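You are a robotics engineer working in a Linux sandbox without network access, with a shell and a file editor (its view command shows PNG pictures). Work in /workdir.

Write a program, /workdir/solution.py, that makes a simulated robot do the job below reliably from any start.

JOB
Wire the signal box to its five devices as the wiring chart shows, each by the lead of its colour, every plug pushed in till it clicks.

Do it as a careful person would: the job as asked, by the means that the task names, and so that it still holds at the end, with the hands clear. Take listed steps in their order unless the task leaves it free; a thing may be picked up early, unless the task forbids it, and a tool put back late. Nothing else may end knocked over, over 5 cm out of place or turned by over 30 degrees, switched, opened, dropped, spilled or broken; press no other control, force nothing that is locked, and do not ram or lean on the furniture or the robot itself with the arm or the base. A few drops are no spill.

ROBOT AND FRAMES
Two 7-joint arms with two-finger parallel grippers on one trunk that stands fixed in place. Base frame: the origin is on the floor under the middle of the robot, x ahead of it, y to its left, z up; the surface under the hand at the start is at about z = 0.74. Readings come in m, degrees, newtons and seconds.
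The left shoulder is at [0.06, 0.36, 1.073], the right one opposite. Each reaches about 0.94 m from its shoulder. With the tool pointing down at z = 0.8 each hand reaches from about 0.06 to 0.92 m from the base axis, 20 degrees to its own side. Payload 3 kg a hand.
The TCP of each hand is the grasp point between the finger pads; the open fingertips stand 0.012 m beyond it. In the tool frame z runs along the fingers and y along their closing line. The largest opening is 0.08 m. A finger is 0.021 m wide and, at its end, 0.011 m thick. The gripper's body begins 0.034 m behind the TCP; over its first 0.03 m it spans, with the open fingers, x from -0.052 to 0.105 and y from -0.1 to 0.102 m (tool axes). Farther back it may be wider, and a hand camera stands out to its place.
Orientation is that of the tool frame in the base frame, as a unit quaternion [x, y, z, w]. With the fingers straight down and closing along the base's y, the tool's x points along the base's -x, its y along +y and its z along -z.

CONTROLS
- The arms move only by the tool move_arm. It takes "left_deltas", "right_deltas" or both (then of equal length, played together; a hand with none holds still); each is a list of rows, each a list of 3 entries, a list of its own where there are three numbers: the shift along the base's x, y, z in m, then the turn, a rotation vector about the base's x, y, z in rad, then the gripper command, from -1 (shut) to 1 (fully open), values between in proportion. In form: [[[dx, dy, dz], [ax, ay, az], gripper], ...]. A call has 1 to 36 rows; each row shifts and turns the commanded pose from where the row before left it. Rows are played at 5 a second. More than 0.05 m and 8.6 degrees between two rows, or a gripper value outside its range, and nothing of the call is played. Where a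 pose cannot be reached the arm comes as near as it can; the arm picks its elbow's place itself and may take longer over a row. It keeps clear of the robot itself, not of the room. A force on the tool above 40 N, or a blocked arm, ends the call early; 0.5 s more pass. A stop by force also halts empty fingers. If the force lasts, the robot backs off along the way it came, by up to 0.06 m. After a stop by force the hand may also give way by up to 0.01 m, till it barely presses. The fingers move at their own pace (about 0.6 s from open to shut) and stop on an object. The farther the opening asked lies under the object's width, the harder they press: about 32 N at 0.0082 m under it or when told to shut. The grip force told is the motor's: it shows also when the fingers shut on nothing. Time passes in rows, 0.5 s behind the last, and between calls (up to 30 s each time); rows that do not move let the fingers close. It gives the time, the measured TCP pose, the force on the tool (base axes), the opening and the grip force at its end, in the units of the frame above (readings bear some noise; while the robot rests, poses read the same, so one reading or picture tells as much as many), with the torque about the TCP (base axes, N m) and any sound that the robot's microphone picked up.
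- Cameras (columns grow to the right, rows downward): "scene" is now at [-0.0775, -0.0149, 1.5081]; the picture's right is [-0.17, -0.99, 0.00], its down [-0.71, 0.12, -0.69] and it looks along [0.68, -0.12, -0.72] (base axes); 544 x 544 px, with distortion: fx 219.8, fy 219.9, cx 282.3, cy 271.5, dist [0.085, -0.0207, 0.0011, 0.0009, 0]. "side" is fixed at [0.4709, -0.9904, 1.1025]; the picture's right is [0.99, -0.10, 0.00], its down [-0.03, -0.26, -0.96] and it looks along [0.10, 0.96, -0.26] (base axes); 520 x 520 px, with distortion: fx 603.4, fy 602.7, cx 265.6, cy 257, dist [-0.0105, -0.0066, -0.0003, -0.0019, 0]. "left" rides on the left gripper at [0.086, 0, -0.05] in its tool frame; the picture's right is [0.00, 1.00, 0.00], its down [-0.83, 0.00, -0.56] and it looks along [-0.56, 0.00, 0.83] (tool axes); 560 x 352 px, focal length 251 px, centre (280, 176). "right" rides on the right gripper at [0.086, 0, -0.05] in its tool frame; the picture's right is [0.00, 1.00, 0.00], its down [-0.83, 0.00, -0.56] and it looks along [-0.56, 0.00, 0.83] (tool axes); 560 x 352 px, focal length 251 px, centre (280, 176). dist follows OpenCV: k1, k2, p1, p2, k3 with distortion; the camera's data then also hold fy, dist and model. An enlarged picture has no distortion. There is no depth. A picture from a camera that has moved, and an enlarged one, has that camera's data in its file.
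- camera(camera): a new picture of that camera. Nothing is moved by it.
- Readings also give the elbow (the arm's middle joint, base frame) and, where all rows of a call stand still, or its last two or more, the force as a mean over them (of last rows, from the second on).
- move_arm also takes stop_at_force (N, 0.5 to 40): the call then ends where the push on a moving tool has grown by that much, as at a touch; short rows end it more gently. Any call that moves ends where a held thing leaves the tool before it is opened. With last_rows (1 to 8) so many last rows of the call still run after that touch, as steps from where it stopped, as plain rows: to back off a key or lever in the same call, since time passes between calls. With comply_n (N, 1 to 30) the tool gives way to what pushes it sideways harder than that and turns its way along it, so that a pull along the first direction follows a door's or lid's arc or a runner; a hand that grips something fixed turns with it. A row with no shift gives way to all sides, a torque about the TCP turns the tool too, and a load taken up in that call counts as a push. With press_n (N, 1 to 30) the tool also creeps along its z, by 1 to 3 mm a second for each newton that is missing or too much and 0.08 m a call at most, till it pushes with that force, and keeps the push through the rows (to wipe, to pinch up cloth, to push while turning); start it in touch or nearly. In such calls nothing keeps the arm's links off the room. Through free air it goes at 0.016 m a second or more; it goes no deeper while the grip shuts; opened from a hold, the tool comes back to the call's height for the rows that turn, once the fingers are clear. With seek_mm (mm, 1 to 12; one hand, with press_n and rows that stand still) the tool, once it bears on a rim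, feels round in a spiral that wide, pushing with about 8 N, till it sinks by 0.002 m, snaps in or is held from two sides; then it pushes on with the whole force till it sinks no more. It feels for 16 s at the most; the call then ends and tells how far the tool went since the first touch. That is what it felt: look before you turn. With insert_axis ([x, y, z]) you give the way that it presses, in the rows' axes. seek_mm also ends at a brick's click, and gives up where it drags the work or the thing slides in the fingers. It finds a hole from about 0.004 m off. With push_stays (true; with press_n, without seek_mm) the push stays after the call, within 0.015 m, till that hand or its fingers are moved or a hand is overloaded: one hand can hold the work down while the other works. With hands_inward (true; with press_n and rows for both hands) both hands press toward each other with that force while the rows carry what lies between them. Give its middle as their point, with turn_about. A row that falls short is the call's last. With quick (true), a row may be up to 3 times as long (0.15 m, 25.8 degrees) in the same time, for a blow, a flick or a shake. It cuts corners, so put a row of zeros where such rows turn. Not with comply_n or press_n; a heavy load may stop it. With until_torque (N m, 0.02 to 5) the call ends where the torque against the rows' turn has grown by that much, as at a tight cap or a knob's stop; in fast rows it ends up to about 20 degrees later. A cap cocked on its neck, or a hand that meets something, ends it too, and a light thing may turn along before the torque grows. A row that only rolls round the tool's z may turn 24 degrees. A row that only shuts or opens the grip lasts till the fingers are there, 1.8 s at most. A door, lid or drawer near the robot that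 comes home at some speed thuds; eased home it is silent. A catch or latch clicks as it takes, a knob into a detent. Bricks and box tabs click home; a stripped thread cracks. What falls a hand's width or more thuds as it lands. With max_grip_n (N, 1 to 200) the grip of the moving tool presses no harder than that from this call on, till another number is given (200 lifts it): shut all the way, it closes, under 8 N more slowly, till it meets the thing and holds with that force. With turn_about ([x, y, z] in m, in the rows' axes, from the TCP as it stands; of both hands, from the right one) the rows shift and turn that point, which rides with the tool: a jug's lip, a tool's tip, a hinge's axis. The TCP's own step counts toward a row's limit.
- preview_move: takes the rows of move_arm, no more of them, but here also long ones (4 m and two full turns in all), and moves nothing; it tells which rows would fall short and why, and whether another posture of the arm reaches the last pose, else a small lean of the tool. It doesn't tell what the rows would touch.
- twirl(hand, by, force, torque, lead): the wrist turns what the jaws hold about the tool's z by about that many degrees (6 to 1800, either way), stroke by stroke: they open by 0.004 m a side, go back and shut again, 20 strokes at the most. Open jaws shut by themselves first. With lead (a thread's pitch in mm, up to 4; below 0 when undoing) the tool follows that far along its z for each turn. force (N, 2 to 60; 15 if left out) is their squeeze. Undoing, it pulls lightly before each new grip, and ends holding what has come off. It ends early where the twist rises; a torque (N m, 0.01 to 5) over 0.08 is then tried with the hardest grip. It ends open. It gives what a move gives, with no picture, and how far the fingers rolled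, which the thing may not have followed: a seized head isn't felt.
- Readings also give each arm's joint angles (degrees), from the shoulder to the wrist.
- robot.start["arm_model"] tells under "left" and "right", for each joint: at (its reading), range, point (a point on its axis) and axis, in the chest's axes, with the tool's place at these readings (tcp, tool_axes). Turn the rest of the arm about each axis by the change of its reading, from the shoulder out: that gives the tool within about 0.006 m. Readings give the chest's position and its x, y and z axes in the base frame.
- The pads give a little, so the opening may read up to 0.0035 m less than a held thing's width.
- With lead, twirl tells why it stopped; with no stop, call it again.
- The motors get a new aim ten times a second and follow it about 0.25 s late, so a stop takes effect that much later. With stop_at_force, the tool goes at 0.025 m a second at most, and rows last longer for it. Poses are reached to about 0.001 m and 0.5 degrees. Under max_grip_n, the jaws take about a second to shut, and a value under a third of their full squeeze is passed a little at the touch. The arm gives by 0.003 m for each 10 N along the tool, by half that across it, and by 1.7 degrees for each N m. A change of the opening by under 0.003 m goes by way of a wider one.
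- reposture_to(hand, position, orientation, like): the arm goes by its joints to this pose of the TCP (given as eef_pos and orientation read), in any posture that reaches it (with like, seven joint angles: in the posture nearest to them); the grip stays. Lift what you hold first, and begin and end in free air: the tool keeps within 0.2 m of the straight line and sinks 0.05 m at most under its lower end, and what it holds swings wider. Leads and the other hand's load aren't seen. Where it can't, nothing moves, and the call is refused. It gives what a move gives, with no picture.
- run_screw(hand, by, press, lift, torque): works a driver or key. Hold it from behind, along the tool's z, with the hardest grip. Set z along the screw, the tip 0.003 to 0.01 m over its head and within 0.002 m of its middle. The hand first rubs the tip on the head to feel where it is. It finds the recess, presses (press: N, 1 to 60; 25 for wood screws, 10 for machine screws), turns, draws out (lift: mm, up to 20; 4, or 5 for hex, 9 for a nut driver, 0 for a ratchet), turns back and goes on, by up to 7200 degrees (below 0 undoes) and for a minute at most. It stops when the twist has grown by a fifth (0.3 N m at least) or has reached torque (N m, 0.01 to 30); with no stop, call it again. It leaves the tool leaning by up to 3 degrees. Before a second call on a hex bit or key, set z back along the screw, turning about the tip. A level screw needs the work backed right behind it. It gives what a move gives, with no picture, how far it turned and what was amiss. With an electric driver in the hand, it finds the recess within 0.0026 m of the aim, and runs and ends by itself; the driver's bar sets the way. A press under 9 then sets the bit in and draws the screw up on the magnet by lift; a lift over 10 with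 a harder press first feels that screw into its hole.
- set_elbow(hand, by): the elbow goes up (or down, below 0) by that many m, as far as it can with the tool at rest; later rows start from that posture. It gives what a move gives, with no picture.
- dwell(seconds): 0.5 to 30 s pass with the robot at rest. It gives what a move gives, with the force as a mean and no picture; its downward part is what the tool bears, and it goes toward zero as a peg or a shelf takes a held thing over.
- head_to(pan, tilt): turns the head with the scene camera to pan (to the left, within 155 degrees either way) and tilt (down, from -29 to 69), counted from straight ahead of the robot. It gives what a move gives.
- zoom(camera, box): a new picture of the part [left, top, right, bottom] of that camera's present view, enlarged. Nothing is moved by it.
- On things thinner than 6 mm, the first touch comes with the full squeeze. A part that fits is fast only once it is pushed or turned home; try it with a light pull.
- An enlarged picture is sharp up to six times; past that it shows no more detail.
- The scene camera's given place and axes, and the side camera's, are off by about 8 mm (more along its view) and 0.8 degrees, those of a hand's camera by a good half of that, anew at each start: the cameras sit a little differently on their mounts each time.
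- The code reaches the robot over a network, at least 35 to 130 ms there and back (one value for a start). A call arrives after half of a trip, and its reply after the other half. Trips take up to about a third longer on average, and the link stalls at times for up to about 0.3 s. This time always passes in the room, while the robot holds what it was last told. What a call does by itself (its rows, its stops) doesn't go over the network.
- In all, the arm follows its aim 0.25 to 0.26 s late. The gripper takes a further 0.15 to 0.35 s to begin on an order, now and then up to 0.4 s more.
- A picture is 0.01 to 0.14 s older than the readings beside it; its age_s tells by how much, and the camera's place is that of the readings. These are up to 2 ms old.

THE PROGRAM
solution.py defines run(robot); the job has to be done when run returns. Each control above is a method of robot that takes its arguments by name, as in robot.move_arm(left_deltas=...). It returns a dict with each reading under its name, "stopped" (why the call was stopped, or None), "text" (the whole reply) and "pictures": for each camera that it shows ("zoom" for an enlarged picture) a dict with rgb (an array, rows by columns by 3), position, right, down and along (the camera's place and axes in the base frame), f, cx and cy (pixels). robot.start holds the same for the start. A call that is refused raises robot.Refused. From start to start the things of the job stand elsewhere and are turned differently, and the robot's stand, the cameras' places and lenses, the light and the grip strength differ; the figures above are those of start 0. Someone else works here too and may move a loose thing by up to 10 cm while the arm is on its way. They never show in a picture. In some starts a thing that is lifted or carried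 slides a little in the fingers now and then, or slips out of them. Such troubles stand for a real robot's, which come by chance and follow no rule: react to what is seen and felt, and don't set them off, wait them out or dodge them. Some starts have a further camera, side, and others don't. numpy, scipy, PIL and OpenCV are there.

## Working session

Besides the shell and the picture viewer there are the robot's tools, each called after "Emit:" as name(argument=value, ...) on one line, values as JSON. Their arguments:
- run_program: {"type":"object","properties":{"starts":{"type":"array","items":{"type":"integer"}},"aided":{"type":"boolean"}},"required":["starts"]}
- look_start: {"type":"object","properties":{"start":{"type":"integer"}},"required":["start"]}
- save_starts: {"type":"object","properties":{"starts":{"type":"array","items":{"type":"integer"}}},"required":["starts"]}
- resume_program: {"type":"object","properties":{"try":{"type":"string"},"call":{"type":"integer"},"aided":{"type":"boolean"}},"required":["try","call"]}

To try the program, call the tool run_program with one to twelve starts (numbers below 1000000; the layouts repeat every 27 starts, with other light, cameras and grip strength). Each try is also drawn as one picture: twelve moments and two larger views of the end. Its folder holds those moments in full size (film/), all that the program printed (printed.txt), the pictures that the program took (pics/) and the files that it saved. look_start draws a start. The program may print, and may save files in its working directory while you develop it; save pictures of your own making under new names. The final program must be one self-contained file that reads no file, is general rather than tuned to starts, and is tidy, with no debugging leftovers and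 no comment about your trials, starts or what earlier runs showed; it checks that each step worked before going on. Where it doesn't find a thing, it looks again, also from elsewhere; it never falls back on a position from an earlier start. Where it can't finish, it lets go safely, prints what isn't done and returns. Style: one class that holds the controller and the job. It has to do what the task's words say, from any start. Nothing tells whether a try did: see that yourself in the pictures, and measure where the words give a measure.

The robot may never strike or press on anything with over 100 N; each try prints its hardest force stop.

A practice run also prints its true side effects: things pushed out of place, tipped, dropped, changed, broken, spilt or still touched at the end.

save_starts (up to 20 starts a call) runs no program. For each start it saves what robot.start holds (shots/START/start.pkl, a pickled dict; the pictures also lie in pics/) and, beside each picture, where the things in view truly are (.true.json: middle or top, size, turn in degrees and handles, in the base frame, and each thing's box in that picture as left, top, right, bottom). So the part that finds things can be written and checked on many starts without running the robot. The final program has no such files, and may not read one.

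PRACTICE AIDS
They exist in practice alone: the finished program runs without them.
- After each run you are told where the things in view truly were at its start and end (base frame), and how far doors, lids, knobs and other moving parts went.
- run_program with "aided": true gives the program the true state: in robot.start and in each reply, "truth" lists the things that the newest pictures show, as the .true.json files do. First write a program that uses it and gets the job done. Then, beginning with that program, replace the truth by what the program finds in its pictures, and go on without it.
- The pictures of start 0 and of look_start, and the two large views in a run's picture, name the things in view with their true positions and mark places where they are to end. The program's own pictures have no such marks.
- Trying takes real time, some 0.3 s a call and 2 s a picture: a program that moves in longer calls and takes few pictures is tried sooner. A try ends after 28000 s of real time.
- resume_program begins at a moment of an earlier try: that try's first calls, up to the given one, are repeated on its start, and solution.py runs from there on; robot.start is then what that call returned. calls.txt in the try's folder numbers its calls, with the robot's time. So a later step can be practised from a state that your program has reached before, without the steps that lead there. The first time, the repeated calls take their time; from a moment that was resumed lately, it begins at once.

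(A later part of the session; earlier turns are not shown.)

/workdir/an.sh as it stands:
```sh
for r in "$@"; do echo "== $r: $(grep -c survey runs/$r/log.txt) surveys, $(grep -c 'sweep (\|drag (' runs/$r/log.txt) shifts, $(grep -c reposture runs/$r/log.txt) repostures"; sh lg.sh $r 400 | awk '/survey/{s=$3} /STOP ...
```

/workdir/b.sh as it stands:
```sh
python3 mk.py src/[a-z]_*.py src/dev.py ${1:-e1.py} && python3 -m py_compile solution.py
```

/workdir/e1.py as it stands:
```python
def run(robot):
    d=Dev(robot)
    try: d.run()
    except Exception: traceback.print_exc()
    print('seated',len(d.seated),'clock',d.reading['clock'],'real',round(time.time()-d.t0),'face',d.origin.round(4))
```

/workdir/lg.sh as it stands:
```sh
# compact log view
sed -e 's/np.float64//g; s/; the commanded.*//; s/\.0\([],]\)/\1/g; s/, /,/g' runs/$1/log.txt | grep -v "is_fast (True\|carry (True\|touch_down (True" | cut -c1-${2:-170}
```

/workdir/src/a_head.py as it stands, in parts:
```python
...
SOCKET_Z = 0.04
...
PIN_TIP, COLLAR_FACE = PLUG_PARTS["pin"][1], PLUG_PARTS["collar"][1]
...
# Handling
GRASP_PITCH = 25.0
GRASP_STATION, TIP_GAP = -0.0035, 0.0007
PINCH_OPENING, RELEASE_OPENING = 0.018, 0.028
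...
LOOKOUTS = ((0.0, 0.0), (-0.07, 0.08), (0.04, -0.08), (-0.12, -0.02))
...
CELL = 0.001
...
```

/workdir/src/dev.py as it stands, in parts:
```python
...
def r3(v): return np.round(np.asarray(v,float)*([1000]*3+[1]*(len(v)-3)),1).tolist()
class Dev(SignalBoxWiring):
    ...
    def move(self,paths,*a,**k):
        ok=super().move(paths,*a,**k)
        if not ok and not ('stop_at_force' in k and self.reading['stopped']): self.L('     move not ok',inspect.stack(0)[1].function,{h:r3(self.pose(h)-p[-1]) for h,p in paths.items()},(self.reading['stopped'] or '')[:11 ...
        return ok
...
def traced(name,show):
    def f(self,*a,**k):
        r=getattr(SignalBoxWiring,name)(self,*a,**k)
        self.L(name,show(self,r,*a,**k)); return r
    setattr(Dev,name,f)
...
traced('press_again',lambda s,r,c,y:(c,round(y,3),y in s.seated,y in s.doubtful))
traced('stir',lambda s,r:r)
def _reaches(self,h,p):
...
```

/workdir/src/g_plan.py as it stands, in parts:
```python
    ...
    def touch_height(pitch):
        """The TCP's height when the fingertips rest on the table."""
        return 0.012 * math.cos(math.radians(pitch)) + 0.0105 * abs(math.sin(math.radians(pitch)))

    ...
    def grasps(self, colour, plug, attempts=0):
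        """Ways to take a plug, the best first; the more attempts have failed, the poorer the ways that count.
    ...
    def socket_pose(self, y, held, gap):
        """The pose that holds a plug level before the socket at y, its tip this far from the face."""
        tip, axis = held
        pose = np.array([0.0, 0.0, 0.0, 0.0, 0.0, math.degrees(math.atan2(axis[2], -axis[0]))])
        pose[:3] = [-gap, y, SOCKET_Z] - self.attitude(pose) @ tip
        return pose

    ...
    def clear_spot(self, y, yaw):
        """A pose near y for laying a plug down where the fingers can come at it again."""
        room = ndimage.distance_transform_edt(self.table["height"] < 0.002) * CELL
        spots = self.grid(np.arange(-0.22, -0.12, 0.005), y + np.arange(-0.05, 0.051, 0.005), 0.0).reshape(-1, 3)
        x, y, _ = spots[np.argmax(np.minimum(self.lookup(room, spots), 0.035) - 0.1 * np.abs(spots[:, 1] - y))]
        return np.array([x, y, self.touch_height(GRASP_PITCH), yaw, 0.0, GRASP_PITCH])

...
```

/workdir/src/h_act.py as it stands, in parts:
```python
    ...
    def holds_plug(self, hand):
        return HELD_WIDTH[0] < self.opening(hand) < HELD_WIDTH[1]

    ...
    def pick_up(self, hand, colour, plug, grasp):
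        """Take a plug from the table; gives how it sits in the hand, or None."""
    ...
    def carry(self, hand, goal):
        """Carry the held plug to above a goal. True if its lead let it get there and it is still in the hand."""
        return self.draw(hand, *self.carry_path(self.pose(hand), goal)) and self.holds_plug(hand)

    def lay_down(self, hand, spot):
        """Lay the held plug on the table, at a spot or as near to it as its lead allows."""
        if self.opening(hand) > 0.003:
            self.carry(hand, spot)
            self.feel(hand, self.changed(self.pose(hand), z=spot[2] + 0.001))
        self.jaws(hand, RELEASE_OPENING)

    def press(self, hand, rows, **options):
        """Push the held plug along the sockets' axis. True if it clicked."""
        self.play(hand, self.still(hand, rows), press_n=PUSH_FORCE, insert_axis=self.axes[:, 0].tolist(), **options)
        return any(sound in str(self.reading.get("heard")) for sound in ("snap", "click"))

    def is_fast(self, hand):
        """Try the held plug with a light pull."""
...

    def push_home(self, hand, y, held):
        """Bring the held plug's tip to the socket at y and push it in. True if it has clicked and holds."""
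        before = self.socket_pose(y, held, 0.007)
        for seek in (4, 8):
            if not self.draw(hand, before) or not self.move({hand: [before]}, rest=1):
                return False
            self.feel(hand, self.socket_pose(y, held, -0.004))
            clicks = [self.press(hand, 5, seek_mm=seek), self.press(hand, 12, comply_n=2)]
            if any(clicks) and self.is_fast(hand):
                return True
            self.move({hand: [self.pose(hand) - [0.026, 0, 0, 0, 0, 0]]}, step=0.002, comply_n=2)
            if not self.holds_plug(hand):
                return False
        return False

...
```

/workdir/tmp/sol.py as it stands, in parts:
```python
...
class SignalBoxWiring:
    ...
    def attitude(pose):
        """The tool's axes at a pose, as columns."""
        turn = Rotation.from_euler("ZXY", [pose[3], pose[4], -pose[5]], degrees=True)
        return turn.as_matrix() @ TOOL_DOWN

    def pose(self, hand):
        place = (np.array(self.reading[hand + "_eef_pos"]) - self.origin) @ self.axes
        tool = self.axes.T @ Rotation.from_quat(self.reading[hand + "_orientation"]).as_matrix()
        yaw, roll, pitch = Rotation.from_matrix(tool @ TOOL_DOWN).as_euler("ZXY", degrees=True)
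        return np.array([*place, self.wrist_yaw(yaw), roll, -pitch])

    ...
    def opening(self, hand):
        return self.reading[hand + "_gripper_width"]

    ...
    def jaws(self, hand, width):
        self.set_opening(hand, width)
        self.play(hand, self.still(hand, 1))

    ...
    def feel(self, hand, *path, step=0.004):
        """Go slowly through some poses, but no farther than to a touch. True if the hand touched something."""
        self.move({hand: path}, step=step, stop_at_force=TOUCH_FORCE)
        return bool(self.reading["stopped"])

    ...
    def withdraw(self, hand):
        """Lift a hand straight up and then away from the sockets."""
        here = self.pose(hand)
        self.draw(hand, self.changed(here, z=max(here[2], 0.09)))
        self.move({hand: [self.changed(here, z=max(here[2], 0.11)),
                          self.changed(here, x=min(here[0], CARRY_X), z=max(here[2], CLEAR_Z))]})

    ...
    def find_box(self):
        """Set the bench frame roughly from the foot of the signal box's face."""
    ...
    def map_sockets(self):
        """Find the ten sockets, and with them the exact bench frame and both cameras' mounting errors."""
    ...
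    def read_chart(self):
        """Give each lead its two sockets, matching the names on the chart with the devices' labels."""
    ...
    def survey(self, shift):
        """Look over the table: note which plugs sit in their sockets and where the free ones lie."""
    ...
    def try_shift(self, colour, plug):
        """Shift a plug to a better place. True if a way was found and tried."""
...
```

Emit:
run_program(starts=[74,59], aided=true)

```text
start 74: the program crashed; ended at 540 s after 240 calls; force stops 0; side effects: none; picture: runs/023_start74/film.png
truly, at the start (base frame, m): blue lead middle [0.585, -0.067, 0.743]; blue plug middle [0.548, 0.197, 0.749], turned 7.0 degrees; blue plug middle [0.62, -0.331, 0.749], turned 7.0 degrees; green lead middle [0.395, 0.072, 0.744]; green plug middle [0.403, 0.339, 0.748], turned -2.0 degrees; green plug middle [0.381, -0.194, 0.748], turned 178.0 degrees; red lead middle [0.511, 0.093, 0.743]; red plug middle [0.546, 0.357, 0.749], turned 174.0 degrees; red plug middle [0.48, -0.17, 0.749], turned -7.0 degrees; yellow lead middle [0.533, 0.078, 0.745]; yellow plug middle [0.497, 0.338, 0.748], turned 178.0 degrees; yellow plug middle [0.576, -0.183, 0.748], turned 6.0 degrees; white lead middle [0.452, -0.002, 0.744]; white plug middle [0.446, 0.264, 0.748], turned 1.0 degrees; white plug middle [0.452, -0.269, 0.748], turned -179.0 degrees; setting torch middle [0.47, 0.604, 0.803], turned -90.0 degrees
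truly, at the end (base frame, m): blue lead middle [0.585, -0.067, 0.744]; blue plug middle [0.546, 0.197, 0.749], turned 8.0 degrees; blue plug middle [0.617, -0.332, 0.748], turned -173.0 degrees; green lead middle [0.509, 0.214, 0.754]; green plug middle [0.64, 0.263, 0.748], turned -106.0 degrees; green plug middle [0.622, 0.255, 0.764], turned -44.0 degrees; red lead middle [0.512, 0.093, 0.744]; red plug middle [0.55, 0.357, 0.748], turned 174.0 degrees; red plug middle [0.483, -0.171, 0.748], turned -7.0 degrees; yellow lead middle [0.531, 0.078, 0.745]; yellow plug middle [0.497, 0.339, 0.748], turned 179.0 degrees; yellow plug middle [0.577, -0.183, 0.748], turned 5.0 degrees; white lead middle [0.45, -0.002, 0.744]; white plug middle [0.44, 0.265, 0.748], turned 3.0 degrees; white plug middle [0.452, -0.269, 0.748], turned -179.0 degrees; short top plate middle [0.562, -0.485, 0.757], turned -88.0 degrees
[-0.046, 0.26]
(4, 0, 0) False [-20.1  -1.9   0.1] y-88.0 t89 comply True [-17.1  -1.9   0.1] y-89.0 t89
(-7, 0, 0) False [-21.1   3.1   1.1] y-100.0 t89 comply False [-21.1   3.1   1.1] y-103.0 t88 wiggle None [-19.1   3.1   1.1] y-103.0 t88 regrip True [-18.1   3.1   0.1] y-97.0 t90
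(0, 5, 0) True [-17.1   0.1  -0.9] y-86.0 t91
(0, -5, 0) False [-21.1   0.1   3.1] y-106.0 t83 comply False [-21.1  -0.9   4.1] y-109.0 t82 wiggle None [-18.1  -0.9   3.1] y-109.0 t82 regrip True [-17.1   0.1   0.1] y-90.0 t90
(0, 10, 0) False [-22.1   1.1  -2.9] y-75.0 t97 comply False [-20.1  -0.9  -2.9] y-70.0 t97 wiggle snap [-18.1  -0.9  -2.9] y-70.0 t97
(0, -10, 0) False [-23.1   0.1   6.1] y-118.0 t77 comply False [-22.1   0.1   6.1] y-122.0 t75 wiggle None [-22.1   0.1   6.1] y-122.0 t75 regrip False [-23.1   0.1  -5.9] y-56.0 t103
(0, 0, 20) False [-30.1  -4.9   7.1] y-88.0 t88 comply False [-29.1  -4.9   7.1] y-88.0 t88 wiggle None [-29.1  -4.9   7.1] y-88.0 t88 regrip False [-47.1  10.  -15.9] y-44.0 t91
Traceback (most recent call last):
  File "solution.py", line 1404, in run
    held=d.pick_up(h,'green',plug,d.grasps('green',plug,20)[0])
                                  ~~~~~~~~~~~~~~~~~~~~~~~~~^^^
IndexError: list index out of range

start 59: the program crashed; ended at 465 s after 210 calls; force stops 0; side effects: none; picture: runs/023_start59/film.png
truly, at the start (base frame, m): blue lead middle [0.662, -0.092, 0.745]; blue plug middle [0.65, 0.175, 0.748], turned 1.0 degrees; blue plug middle [0.664, -0.359, 0.748], turned -180.0 degrees; green lead middle [0.453, 0.034, 0.744]; green plug middle [0.456, 0.3, 0.748], turned -1.0 degrees; green plug middle [0.445, -0.233, 0.748], turned 179.0 degrees; red lead middle [0.566, 0.028, 0.743]; red plug middle [0.578, 0.294, 0.749], turned 177.0 degrees; red plug middle [0.553, -0.238, 0.749], turned 177.0 degrees; yellow lead middle [0.659, 0.028, 0.743]; yellow plug middle [0.688, 0.293, 0.749], turned -6.0 degrees; yellow plug middle [0.63, -0.237, 0.749], turned 174.0 degrees; white lead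 middle [0.527, 0.062, 0.744]; white plug middle [0.533, 0.328, 0.748], turned -2.0 degrees; white plug middle [0.514, -0.204, 0.748], turned 178.0 degrees; short top plate middle [0.612, -0.485, 0.757], turned -88.0 degrees
truly, at the end (base frame, m): blue lead middle [0.662, -0.092, 0.745]; blue plug middle [0.65, 0.175, 0.748], turned 0.0 degrees; blue plug middle [0.664, -0.359, 0.748], turned -180.0 degrees; green lead middle [0.513, 0.088, 0.746]; green plug middle [0.689, 0.246, 0.755], turned -84.0 degrees; green plug middle [0.448, -0.16, 0.748], turned 177.0 degrees; red lead middle [0.566, 0.028, 0.744]; red plug middle [0.582, 0.294, 0.748], turned 175.0 degrees; red plug middle [0.557, -0.238, 0.748], turned -3.0 degrees; yellow lead middle [0.659, 0.028, 0.744]; yellow plug middle [0.684, 0.294, 0.749], turned 2.0 degrees; yellow plug middle [0.627, -0.236, 0.748], turned 174.0 degrees; white lead middle [0.527, 0.062, 0.744]; white plug middle [0.533, 0.328, 0.748], turned -2.0 degrees; white plug middle [0.514, -0.204, 0.748], turned 178.0 degrees; setting torch middle [0.52, 0.604, 0.803], turned -90.0 degrees
[-0.046, 0.26]
(4, 0, 0) True [-16.2  -2.3  -0.1] y-87.0 t90
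(-7, 0, 0) False [-21.2   1.7   1.9] y-105.0 t86 comply False [-20.2   2.7   1.9] y-107.0 t86 wiggle None [-19.2   1.7   1.9] y-106.0 t86 regrip False [-18.2   1.7  -0.1] y-98.0 t89
(0, 5, 0) True [-16.2  -1.3  -0.1] y-90.0 t90
(0, -5, 0) False [-22.2  -0.3   4.9] y-115.0 t79 comply False [-21.2  -0.3   5.9] y-118.0 t78 wiggle None [-21.2  -0.3   4.9] y-118.0 t78 regrip True [-16.2  -0.3  -0.1] y-89.0 t91
(0, 10, 0) False [-20.2  -1.3  -2.1] y-79.0 t95 comply True [-16.2  -1.3  -2.1] y-81.0 t94
(0, -10, 0) False [-23.2  -1.3   9.9] y-132.0 t68 comply False [-22.2  -1.3  10.9] y-136.0 t65 wiggle None [-22.2  -1.3  10.9] y-136.0 t65 regrip False [-29.2  -0.3 -25.1] y-84.0 t89
Traceback (most recent call last):
  File "solution.py", line 1404, in run
    held=d.pick_up(h,'green',plug,d.grasps('green',plug,20)[0])
                                  ~~~~~~~~~~~~~~~~~~~~~~~~~^^^
IndexError: list index out of range
```

```bash
cd /workdir && python3 - <<'E'
def edit(p,*pairs):
    s=open(p).read()
    for old,new in pairs:
        assert s.count(old)==1,old
        s=s.replace(old,new)
    open(p,'w').write(s)
edit('src/a_head.py',("GRASP_PITCH = 25.0\n","GRASP_PITCH, NOSE_UP = 25.0, 2.5\n"))
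edit('src/g_plan.py',
('''        """The pose that holds a plug level before the socket at y, its tip this far from the face."""
''','''        """The pose that holds a plug before the socket at y, its tip this far from the face.

        The plug's nose is raised a little, since the push tips it down.
        """
'''),
("math.degrees(math.atan2(axis[2], -axis[0]))])","math.degrees(math.atan2(axis[2], -axis[0])) + NOSE_UP])"),
('''        """A pose near y for laying a plug down where the fingers can come at it again."""
        room = ndimage.distance_transform_edt(self.table["height"] < 0.002) * CELL
''','''        """A pose near y for laying a plug down where the fingers can come at it again, well inside the table's edge."""
        room = np.minimum(ndimage.distance_transform_edt(self.table["height"] < 0.002) * CELL,
                          ndimage.distance_transform_edt(self.table["clutter"] < 0.5) * CELL - 0.06)
'''))
edit('src/h_act.py',
('''    def push_home(self, hand, y, held):''','''    def press_anew(self, hand, pose):
        """Let a plug that sticks halfway right itself, take hold of it at a pose and push on. True if it clicked."""
        self.jaws(hand, RELEASE_OPENING)
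        self.feel(hand, pose)
        self.jaws(hand, 0.0)
        return self.holds_plug(hand) and self.press(hand, 12, comply_n=2)

    def push_home(self, hand, y, held):'''),
('''        before = self.socket_pose(y, held, 0.007)
''','''        before, halfway = (self.socket_pose(y, held, gap) for gap in (0.007, -0.007))
'''),
('''            clicks = [self.press(hand, 5, seek_mm=seek), self.press(hand, 12, comply_n=2)]
            if any(clicks) and self.is_fast(hand):
                return True
''','''            rim = self.pose(hand)[0]
            clicked = any([self.press(hand, 5, seek_mm=seek), self.press(hand, 12, comply_n=2)])
            if not clicked and self.pose(hand)[0] > max(halfway[0], rim + 0.003):
                clicked = self.press_anew(hand, halfway)
            if clicked and self.is_fast(hand):
                return True
'''))
edit('src/dev.py',("traced('stir',","traced('press_anew',lambda s,r,h,p:(r,r3(p),round(s.opening(h),4)))\ntraced('stir',"))
E
sed -i 's/|press_again|/|press_again|press_anew|/' an.sh
cat > x7.py <<'E'
def run(robot):
    d=Dev(robot); h='left'
    d.find_box(); d.map_sockets(); d.read_chart(); d.survey(LOOKOUTS[0])
    y=d.wiring['green'][1]
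    for dyaw,dp in ((0,-6),(0,-9),(0,-13),(-7,0),(7,0),(0,9),(0,0)):
        plug=[p for c,p in d.free if c=='green'][-1]
        G=d.grasps('green',plug,20)
        if not G: d.try_shift('green',plug); d.survey(LOOKOUTS[0]); print('shift'); continue
        held=d.pick_up(h,'green',plug,G[0])
        if held is None: print('no pick'); d.withdraw(h); d.survey(LOOKOUTS[0]); continue
        # true plug turned against the belief: tilt the belief about the body's middle
        mid=held[0]-PIN_TIP*held[1]
        axis=Rotation.from_euler('y',dp,degrees=True).apply(held[1])
        wrong=(mid+PIN_TIP*axis,axis)
        sp=d.socket_pose
        def turned(y,hh,gap):
            p=sp(y,hh,gap)+[0,0,0,dyaw,0,0]; p[:3]=[-gap,y,SOCKET_Z]-d.attitude(p)@hh[0]; return p
        d.socket_pose=turned
        d.carry(h,d.socket_pose(y,wrong,0.008)); t=d.reading['clock']
        print(dyaw,round(sp(y,wrong,0)[5]-sp(y,held,0)[5]),d.push_home(h,y,wrong),round(d.reading['clock']-t))
        del d.socket_pose
        if d.pose(h)[0]>-0.04: d.move({h:[d.pose(h)-[0.026,0,0,0,0,0]]},step=0.002)
        d.lay_down(h,np.array([-0.1,0.2,d.touch_height(25),30,0,25])); d.withdraw(h); d.survey(LOOKOUTS[0])
E
sh b.sh x7.py
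```

```text
(no output)
```

Emit:
run_program(starts=[17,59], aided=true)

```text
start 17: the program ran to its end; ended at 632 s after 260 calls; force stops 0; side effects: none; picture: runs/024_start17/film.png
truly, at the start (base frame, m): blue lead middle [0.641, -0.015, 0.744]; blue plug middle [0.638, 0.236, 0.748], turned 20.0 degrees; blue plug middle [0.632, -0.266, 0.748], turned -160.0 degrees; green lead middle [0.495, -0.057, 0.744]; green plug middle [0.489, 0.209, 0.748], turned 1.0 degrees; green plug middle [0.496, -0.324, 0.748], turned -179.0 degrees; red lead middle [0.609, -0.129, 0.745]; red plug middle [0.588, 0.131, 0.748], turned -16.0 degrees; red plug middle [0.665, -0.389, 0.748], turned -173.0 degrees; yellow lead middle [0.637, 0.051, 0.746]; yellow plug middle [0.59, 0.314, 0.748], turned 8.0 degrees; yellow plug middle [0.683, -0.212, 0.748], turned -169.0 degrees; white lead middle [0.562, -0.092, 0.744]; white plug middle [0.536, 0.174, 0.748], turned 5.0 degrees; white plug middle [0.582, -0.357, 0.748], turned -175.0 degrees; setting torch middle [0.57, 0.554, 0.803], turned -90.0 degrees
truly, at the end (base frame, m): blue lead middle [0.628, -0.007, 0.744]; blue plug middle [0.631, 0.255, 0.748], turned 9.0 degrees; blue plug middle [0.632, -0.267, 0.748], turned -161.0 degrees; green lead middle [0.547, 0.022, 0.75]; green plug middle [0.673, 0.223, 0.749], turned -74.0 degrees; green plug middle [0.49, -0.231, 0.748], turned 163.0 degrees; red lead middle [0.604, -0.131, 0.745]; red plug middle [0.536, 0.126, 0.748], turned -173.0 degrees; red plug middle [0.673, -0.388, 0.748], turned 11.0 degrees; yellow lead middle [0.637, 0.051, 0.746]; yellow plug middle [0.59, 0.315, 0.748], turned 8.0 degrees; yellow plug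 middle [0.683, -0.212, 0.748], turned -169.0 degrees; white lead middle [0.556, -0.092, 0.744]; white plug middle [0.523, 0.172, 0.748], turned 2.0 degrees; white plug middle [0.582, -0.358, 0.748], turned -175.0 degrees; short top plate middle [0.662, -0.535, 0.757], turned -88.0 degrees
0 -6 True 17
0 -9 True 53
0 -13 False 27
-7 0 False 56
7 0 False 54
0 9 True 17
0 0 True 14

start 59: the program ran to its end; ended at 650 s after 272 calls; force stops 0; side effects: none; picture: runs/024_start59/film.png
truly, at the start (base frame, m): blue lead middle [0.662, -0.092, 0.745]; blue plug middle [0.65, 0.175, 0.748], turned 1.0 degrees; blue plug middle [0.664, -0.359, 0.748], turned -180.0 degrees; green lead middle [0.453, 0.034, 0.744]; green plug middle [0.456, 0.3, 0.748], turned -1.0 degrees; green plug middle [0.445, -0.233, 0.748], turned 179.0 degrees; red lead middle [0.566, 0.028, 0.743]; red plug middle [0.578, 0.294, 0.749], turned 177.0 degrees; red plug middle [0.553, -0.238, 0.749], turned 177.0 degrees; yellow lead middle [0.659, 0.028, 0.743]; yellow plug middle [0.688, 0.293, 0.749], turned -6.0 degrees; yellow plug middle [0.63, -0.237, 0.749], turned 174.0 degrees; white lead middle [0.527, 0.062, 0.744]; white plug middle [0.533, 0.328, 0.748], turned -2.0 degrees; white plug middle [0.514, -0.204, 0.748], turned 178.0 degrees; short top plate middle [0.612, -0.485, 0.757], turned -88.0 degrees
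truly, at the end (base frame, m): blue lead middle [0.662, -0.092, 0.745]; blue plug middle [0.65, 0.175, 0.748], turned 1.0 degrees; blue plug middle [0.664, -0.359, 0.748], turned -180.0 degrees; green lead middle [0.471, 0.092, 0.745]; green plug middle [0.624, 0.274, 0.749], turned -70.0 degrees; green plug middle [0.445, -0.159, 0.748], turned -178.0 degrees; red lead middle [0.566, 0.031, 0.744]; red plug middle [0.581, 0.297, 0.748], turned 176.0 degrees; red plug middle [0.557, -0.236, 0.748], turned -2.0 degrees; yellow lead middle [0.659, 0.028, 0.743]; yellow plug middle [0.688, 0.293, 0.749], turned -6.0 degrees; yellow plug middle [0.63, -0.237, 0.749], turned 174.0 degrees; white lead middle [0.526, 0.062, 0.744]; white plug middle [0.533, 0.329, 0.748], turned -2.0 degrees; white plug middle [0.514, -0.204, 0.748], turned 178.0 degrees; setting torch middle [0.52, 0.604, 0.803], turned -90.0 degrees
0 -6 True 20
0 -9 True 28
0 -13 False 53
-7 0 False 53
7 0 False 54
0 9 True 24
0 0 True 15
```

```bash
cd /workdir && for r in 024_start17 024_start59; do sh lg.sh $r 120 | grep "press\|push_home\|is_fast\|HEARD" | grep -v "not ok" | awk '$1>150 && $1<520' | cut -c1-100; echo; done
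```

```text
 167.1 press (False,'seek_mm',[-24.7,174.3,52],[-2,1,-1])
 170.1 press (False,'comply_n',[-24.1,174.2,52.7],[-23,1,3])
 177.3 press (False,'comply_n',[-19.8,175,47.5],[-20,0,1])
 177.3 press_anew (False,[-28.8,174.9,46,0,0,18.2],0.015)
 193.9 press (False,'seek_mm',[-19.4,175.3,48],[-0,0,0])
 196.9 press (False,'comply_n',[-18.2,175.8,48.1],[-19,1,-0])
 200.3    STOP ['feel','press_anew','push_home'] 1.2 the force on the tool changed by as much as was
 204.6 press (True,'comply_n',[-16.3,176.1,48.2],[-19,2,1])
 204.6 press_anew (True,[-28.8,174.9,46,0,0,18.2],0.0154)
 210.8 push_home (True,(0.1749),[7.1,1.1,2.3,-3.8,-0.9,-1.3],0.0154,[51,58,-42])
 214.0    HEARD ['run','<module>','_run_code'] pop
 276.7 press (False,'seek_mm',[-26.4,173.9,55.6],[-2,-1,-1])
 279.7 press (False,'comply_n',[-25.3,173.6,56.6],[-20,0,3])
 284.4 press_anew (False,[-28.4,174.9,47.3,0,0,14.2],0.0)
 287.6 push_home (False,(0.1749),[-26,0.5,1.5,-0,0.1,0.7],0,[54,54,-41])
 339.2 press (False,'seek_mm',[-29.1,178.9,47.7],[-1,-1,1])
 342.3 press (False,'comply_n',[-28.8,179,48],[-19,-0,2])
 349.3 press (False,'comply_n',[-23.7,178.3,46.7],[-20,-1,2])
 349.3 press_anew (False,[-29.7,179.5,45.4,-7,0,27.5],0.0154)
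 366.5 press (False,'seek_mm',[-23.8,178.3,47.4],[0,-1,-1])
 369.5 press (False,'comply_n',[-23.4,178.6,47.8],[-16,-1,0])
 377.2 press (False,'comply_n',[-23.9,178.1,47.1],[-18,-0,2])
 377.2 press_anew (False,[-29.7,179.5,45.4,-7,0,27.5],0.0155)
 380.5 push_home (False,(0.1749),[-19.3,-2,1.7,1.3,0.5,0.9],0.0155,[41,48,-21])
 448.6 press (False,'seek_mm',[-28.4,170.4,48.5],[-13,2,2])
 451.7 press (False,'comply_n',[-27.8,170.3,48.5],[-20,1,0])
 458.4 press (False,'comply_n',[-23.1,170.9,49.7],[-21,1,3])
 458.4 press_anew (False,[-30.1,170.4,47.1,7,0,27],0.0153)
 467.9 press (False,'seek_mm',[-24.1,170.9,49.5],[1,2,0])
 470.9 press (False,'comply_n',[-23,170.6,50.1],[-19,1,2])
 478.3 press (False,'comply_n',[-23.3,171,48.2],[-21,-1,1])
 478.3 press_anew (False,[-30.1,170.4,47.1,7,0,27],0.0153)
 481.5 push_home (False,(0.1749),[-17.9,1.6,1.5,0.4,-0.3,0.3],0.0153,[52,53,-33])

 174.6 press (False,'seek_mm',[-25.4,174.2,53.8],[-2,-1,0])
 177.6 press (False,'comply_n',[-24.8,174.3,54.7],[-20,-0,2])
 184.6 press (True,'comply_n',[-16.8,174.5,50.8],[-22,1,1])
 184.6 press_anew (True,[-29,175,47.7,0,0,18.3],0.0148)
 189.2 push_home (True,(0.175),[6.5,-0.6,3,-0.4,-0.2,-0.2],0.0148,[36,42,-22])
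 192.4    HEARD ['run','<module>','_run_code'] pop
 258.2 press (False,'seek_mm',[-33.1,175.2,47.9],[-9,3,-1])
 261.2 press (False,'comply_n',[-32.6,174.9,47.9],[-20,-0,2])
 284.3 press (False,'seek_mm',[-33.2,177,40.4],[-8,-2,-0])
 287.2 press (False,'comply_n',[-32.9,177.5,40],[-19,-1,1])
 290.4 push_home (False,(0.175),[-27.6,3.4,-6.1,0.2,1.6,1.2],0.0153,[40,41,-25])
 349.5 press (False,'seek_mm',[-26.8,178.3,49.6],[-1,-2,-2])
 352.4 press (False,'comply_n',[-26.5,178.4,50.1],[-20,-1,1])
 359.1 press (False,'comply_n',[-23.1,177.8,48.9],[-18,-1,1])
 359.1 press_anew (False,[-30.4,179.6,47.8,-7,0,27.5],0.0152)
 375.8 press (False,'seek_mm',[-23.2,178,50.1],[-2,1,0])
 378.8 press (False,'comply_n',[-22.8,178.1,50.5],[-19,1,3])
 386.3 press (False,'comply_n',[-22.4,177.7,48.9],[-20,0,1])
 386.3 press_anew (False,[-30.4,179.6,47.8,-7,0,27.5],0.0151)
 389.4 push_home (False,(0.175),[-16.5,-2.8,2,1.1,-0.2,0.5],0.0151,[14,38,0])
 457.0 press (False,'seek_mm',[-25.8,170.2,49.1],[-8,3,-2])
 460.0 press (False,'comply_n',[-25.5,170.2,49.1],[-20,2,1])
 466.8 press (False,'comply_n',[-21.5,171.4,49.8],[-19,1,1])
 466.8 press_anew (False,[-29,170.6,47.2,7,0,27.7],0.0149)
 475.9 press (False,'seek_mm',[-22.6,170.8,50],[0,1,-0])
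 478.8 press (False,'comply_n',[-21.5,170.8,50.7],[-19,-1,1])
 485.7 press (False,'comply_n',[-20.9,171.1,48.3],[-18,0,0])
 485.7 press_anew (False,[-29,170.6,47.2,7,0,27.7],0.0149)
 488.9 push_home (False,(0.175),[-17.6,0.5,2.2,0,-0.2,0.1],0.0149,[35,41,-16])
```

```bash
cd /workdir && sh b.sh e1.py && mkdir -p bak/src_025 && cp src/*.py bak/src_025/
```

```text
(no output)
```

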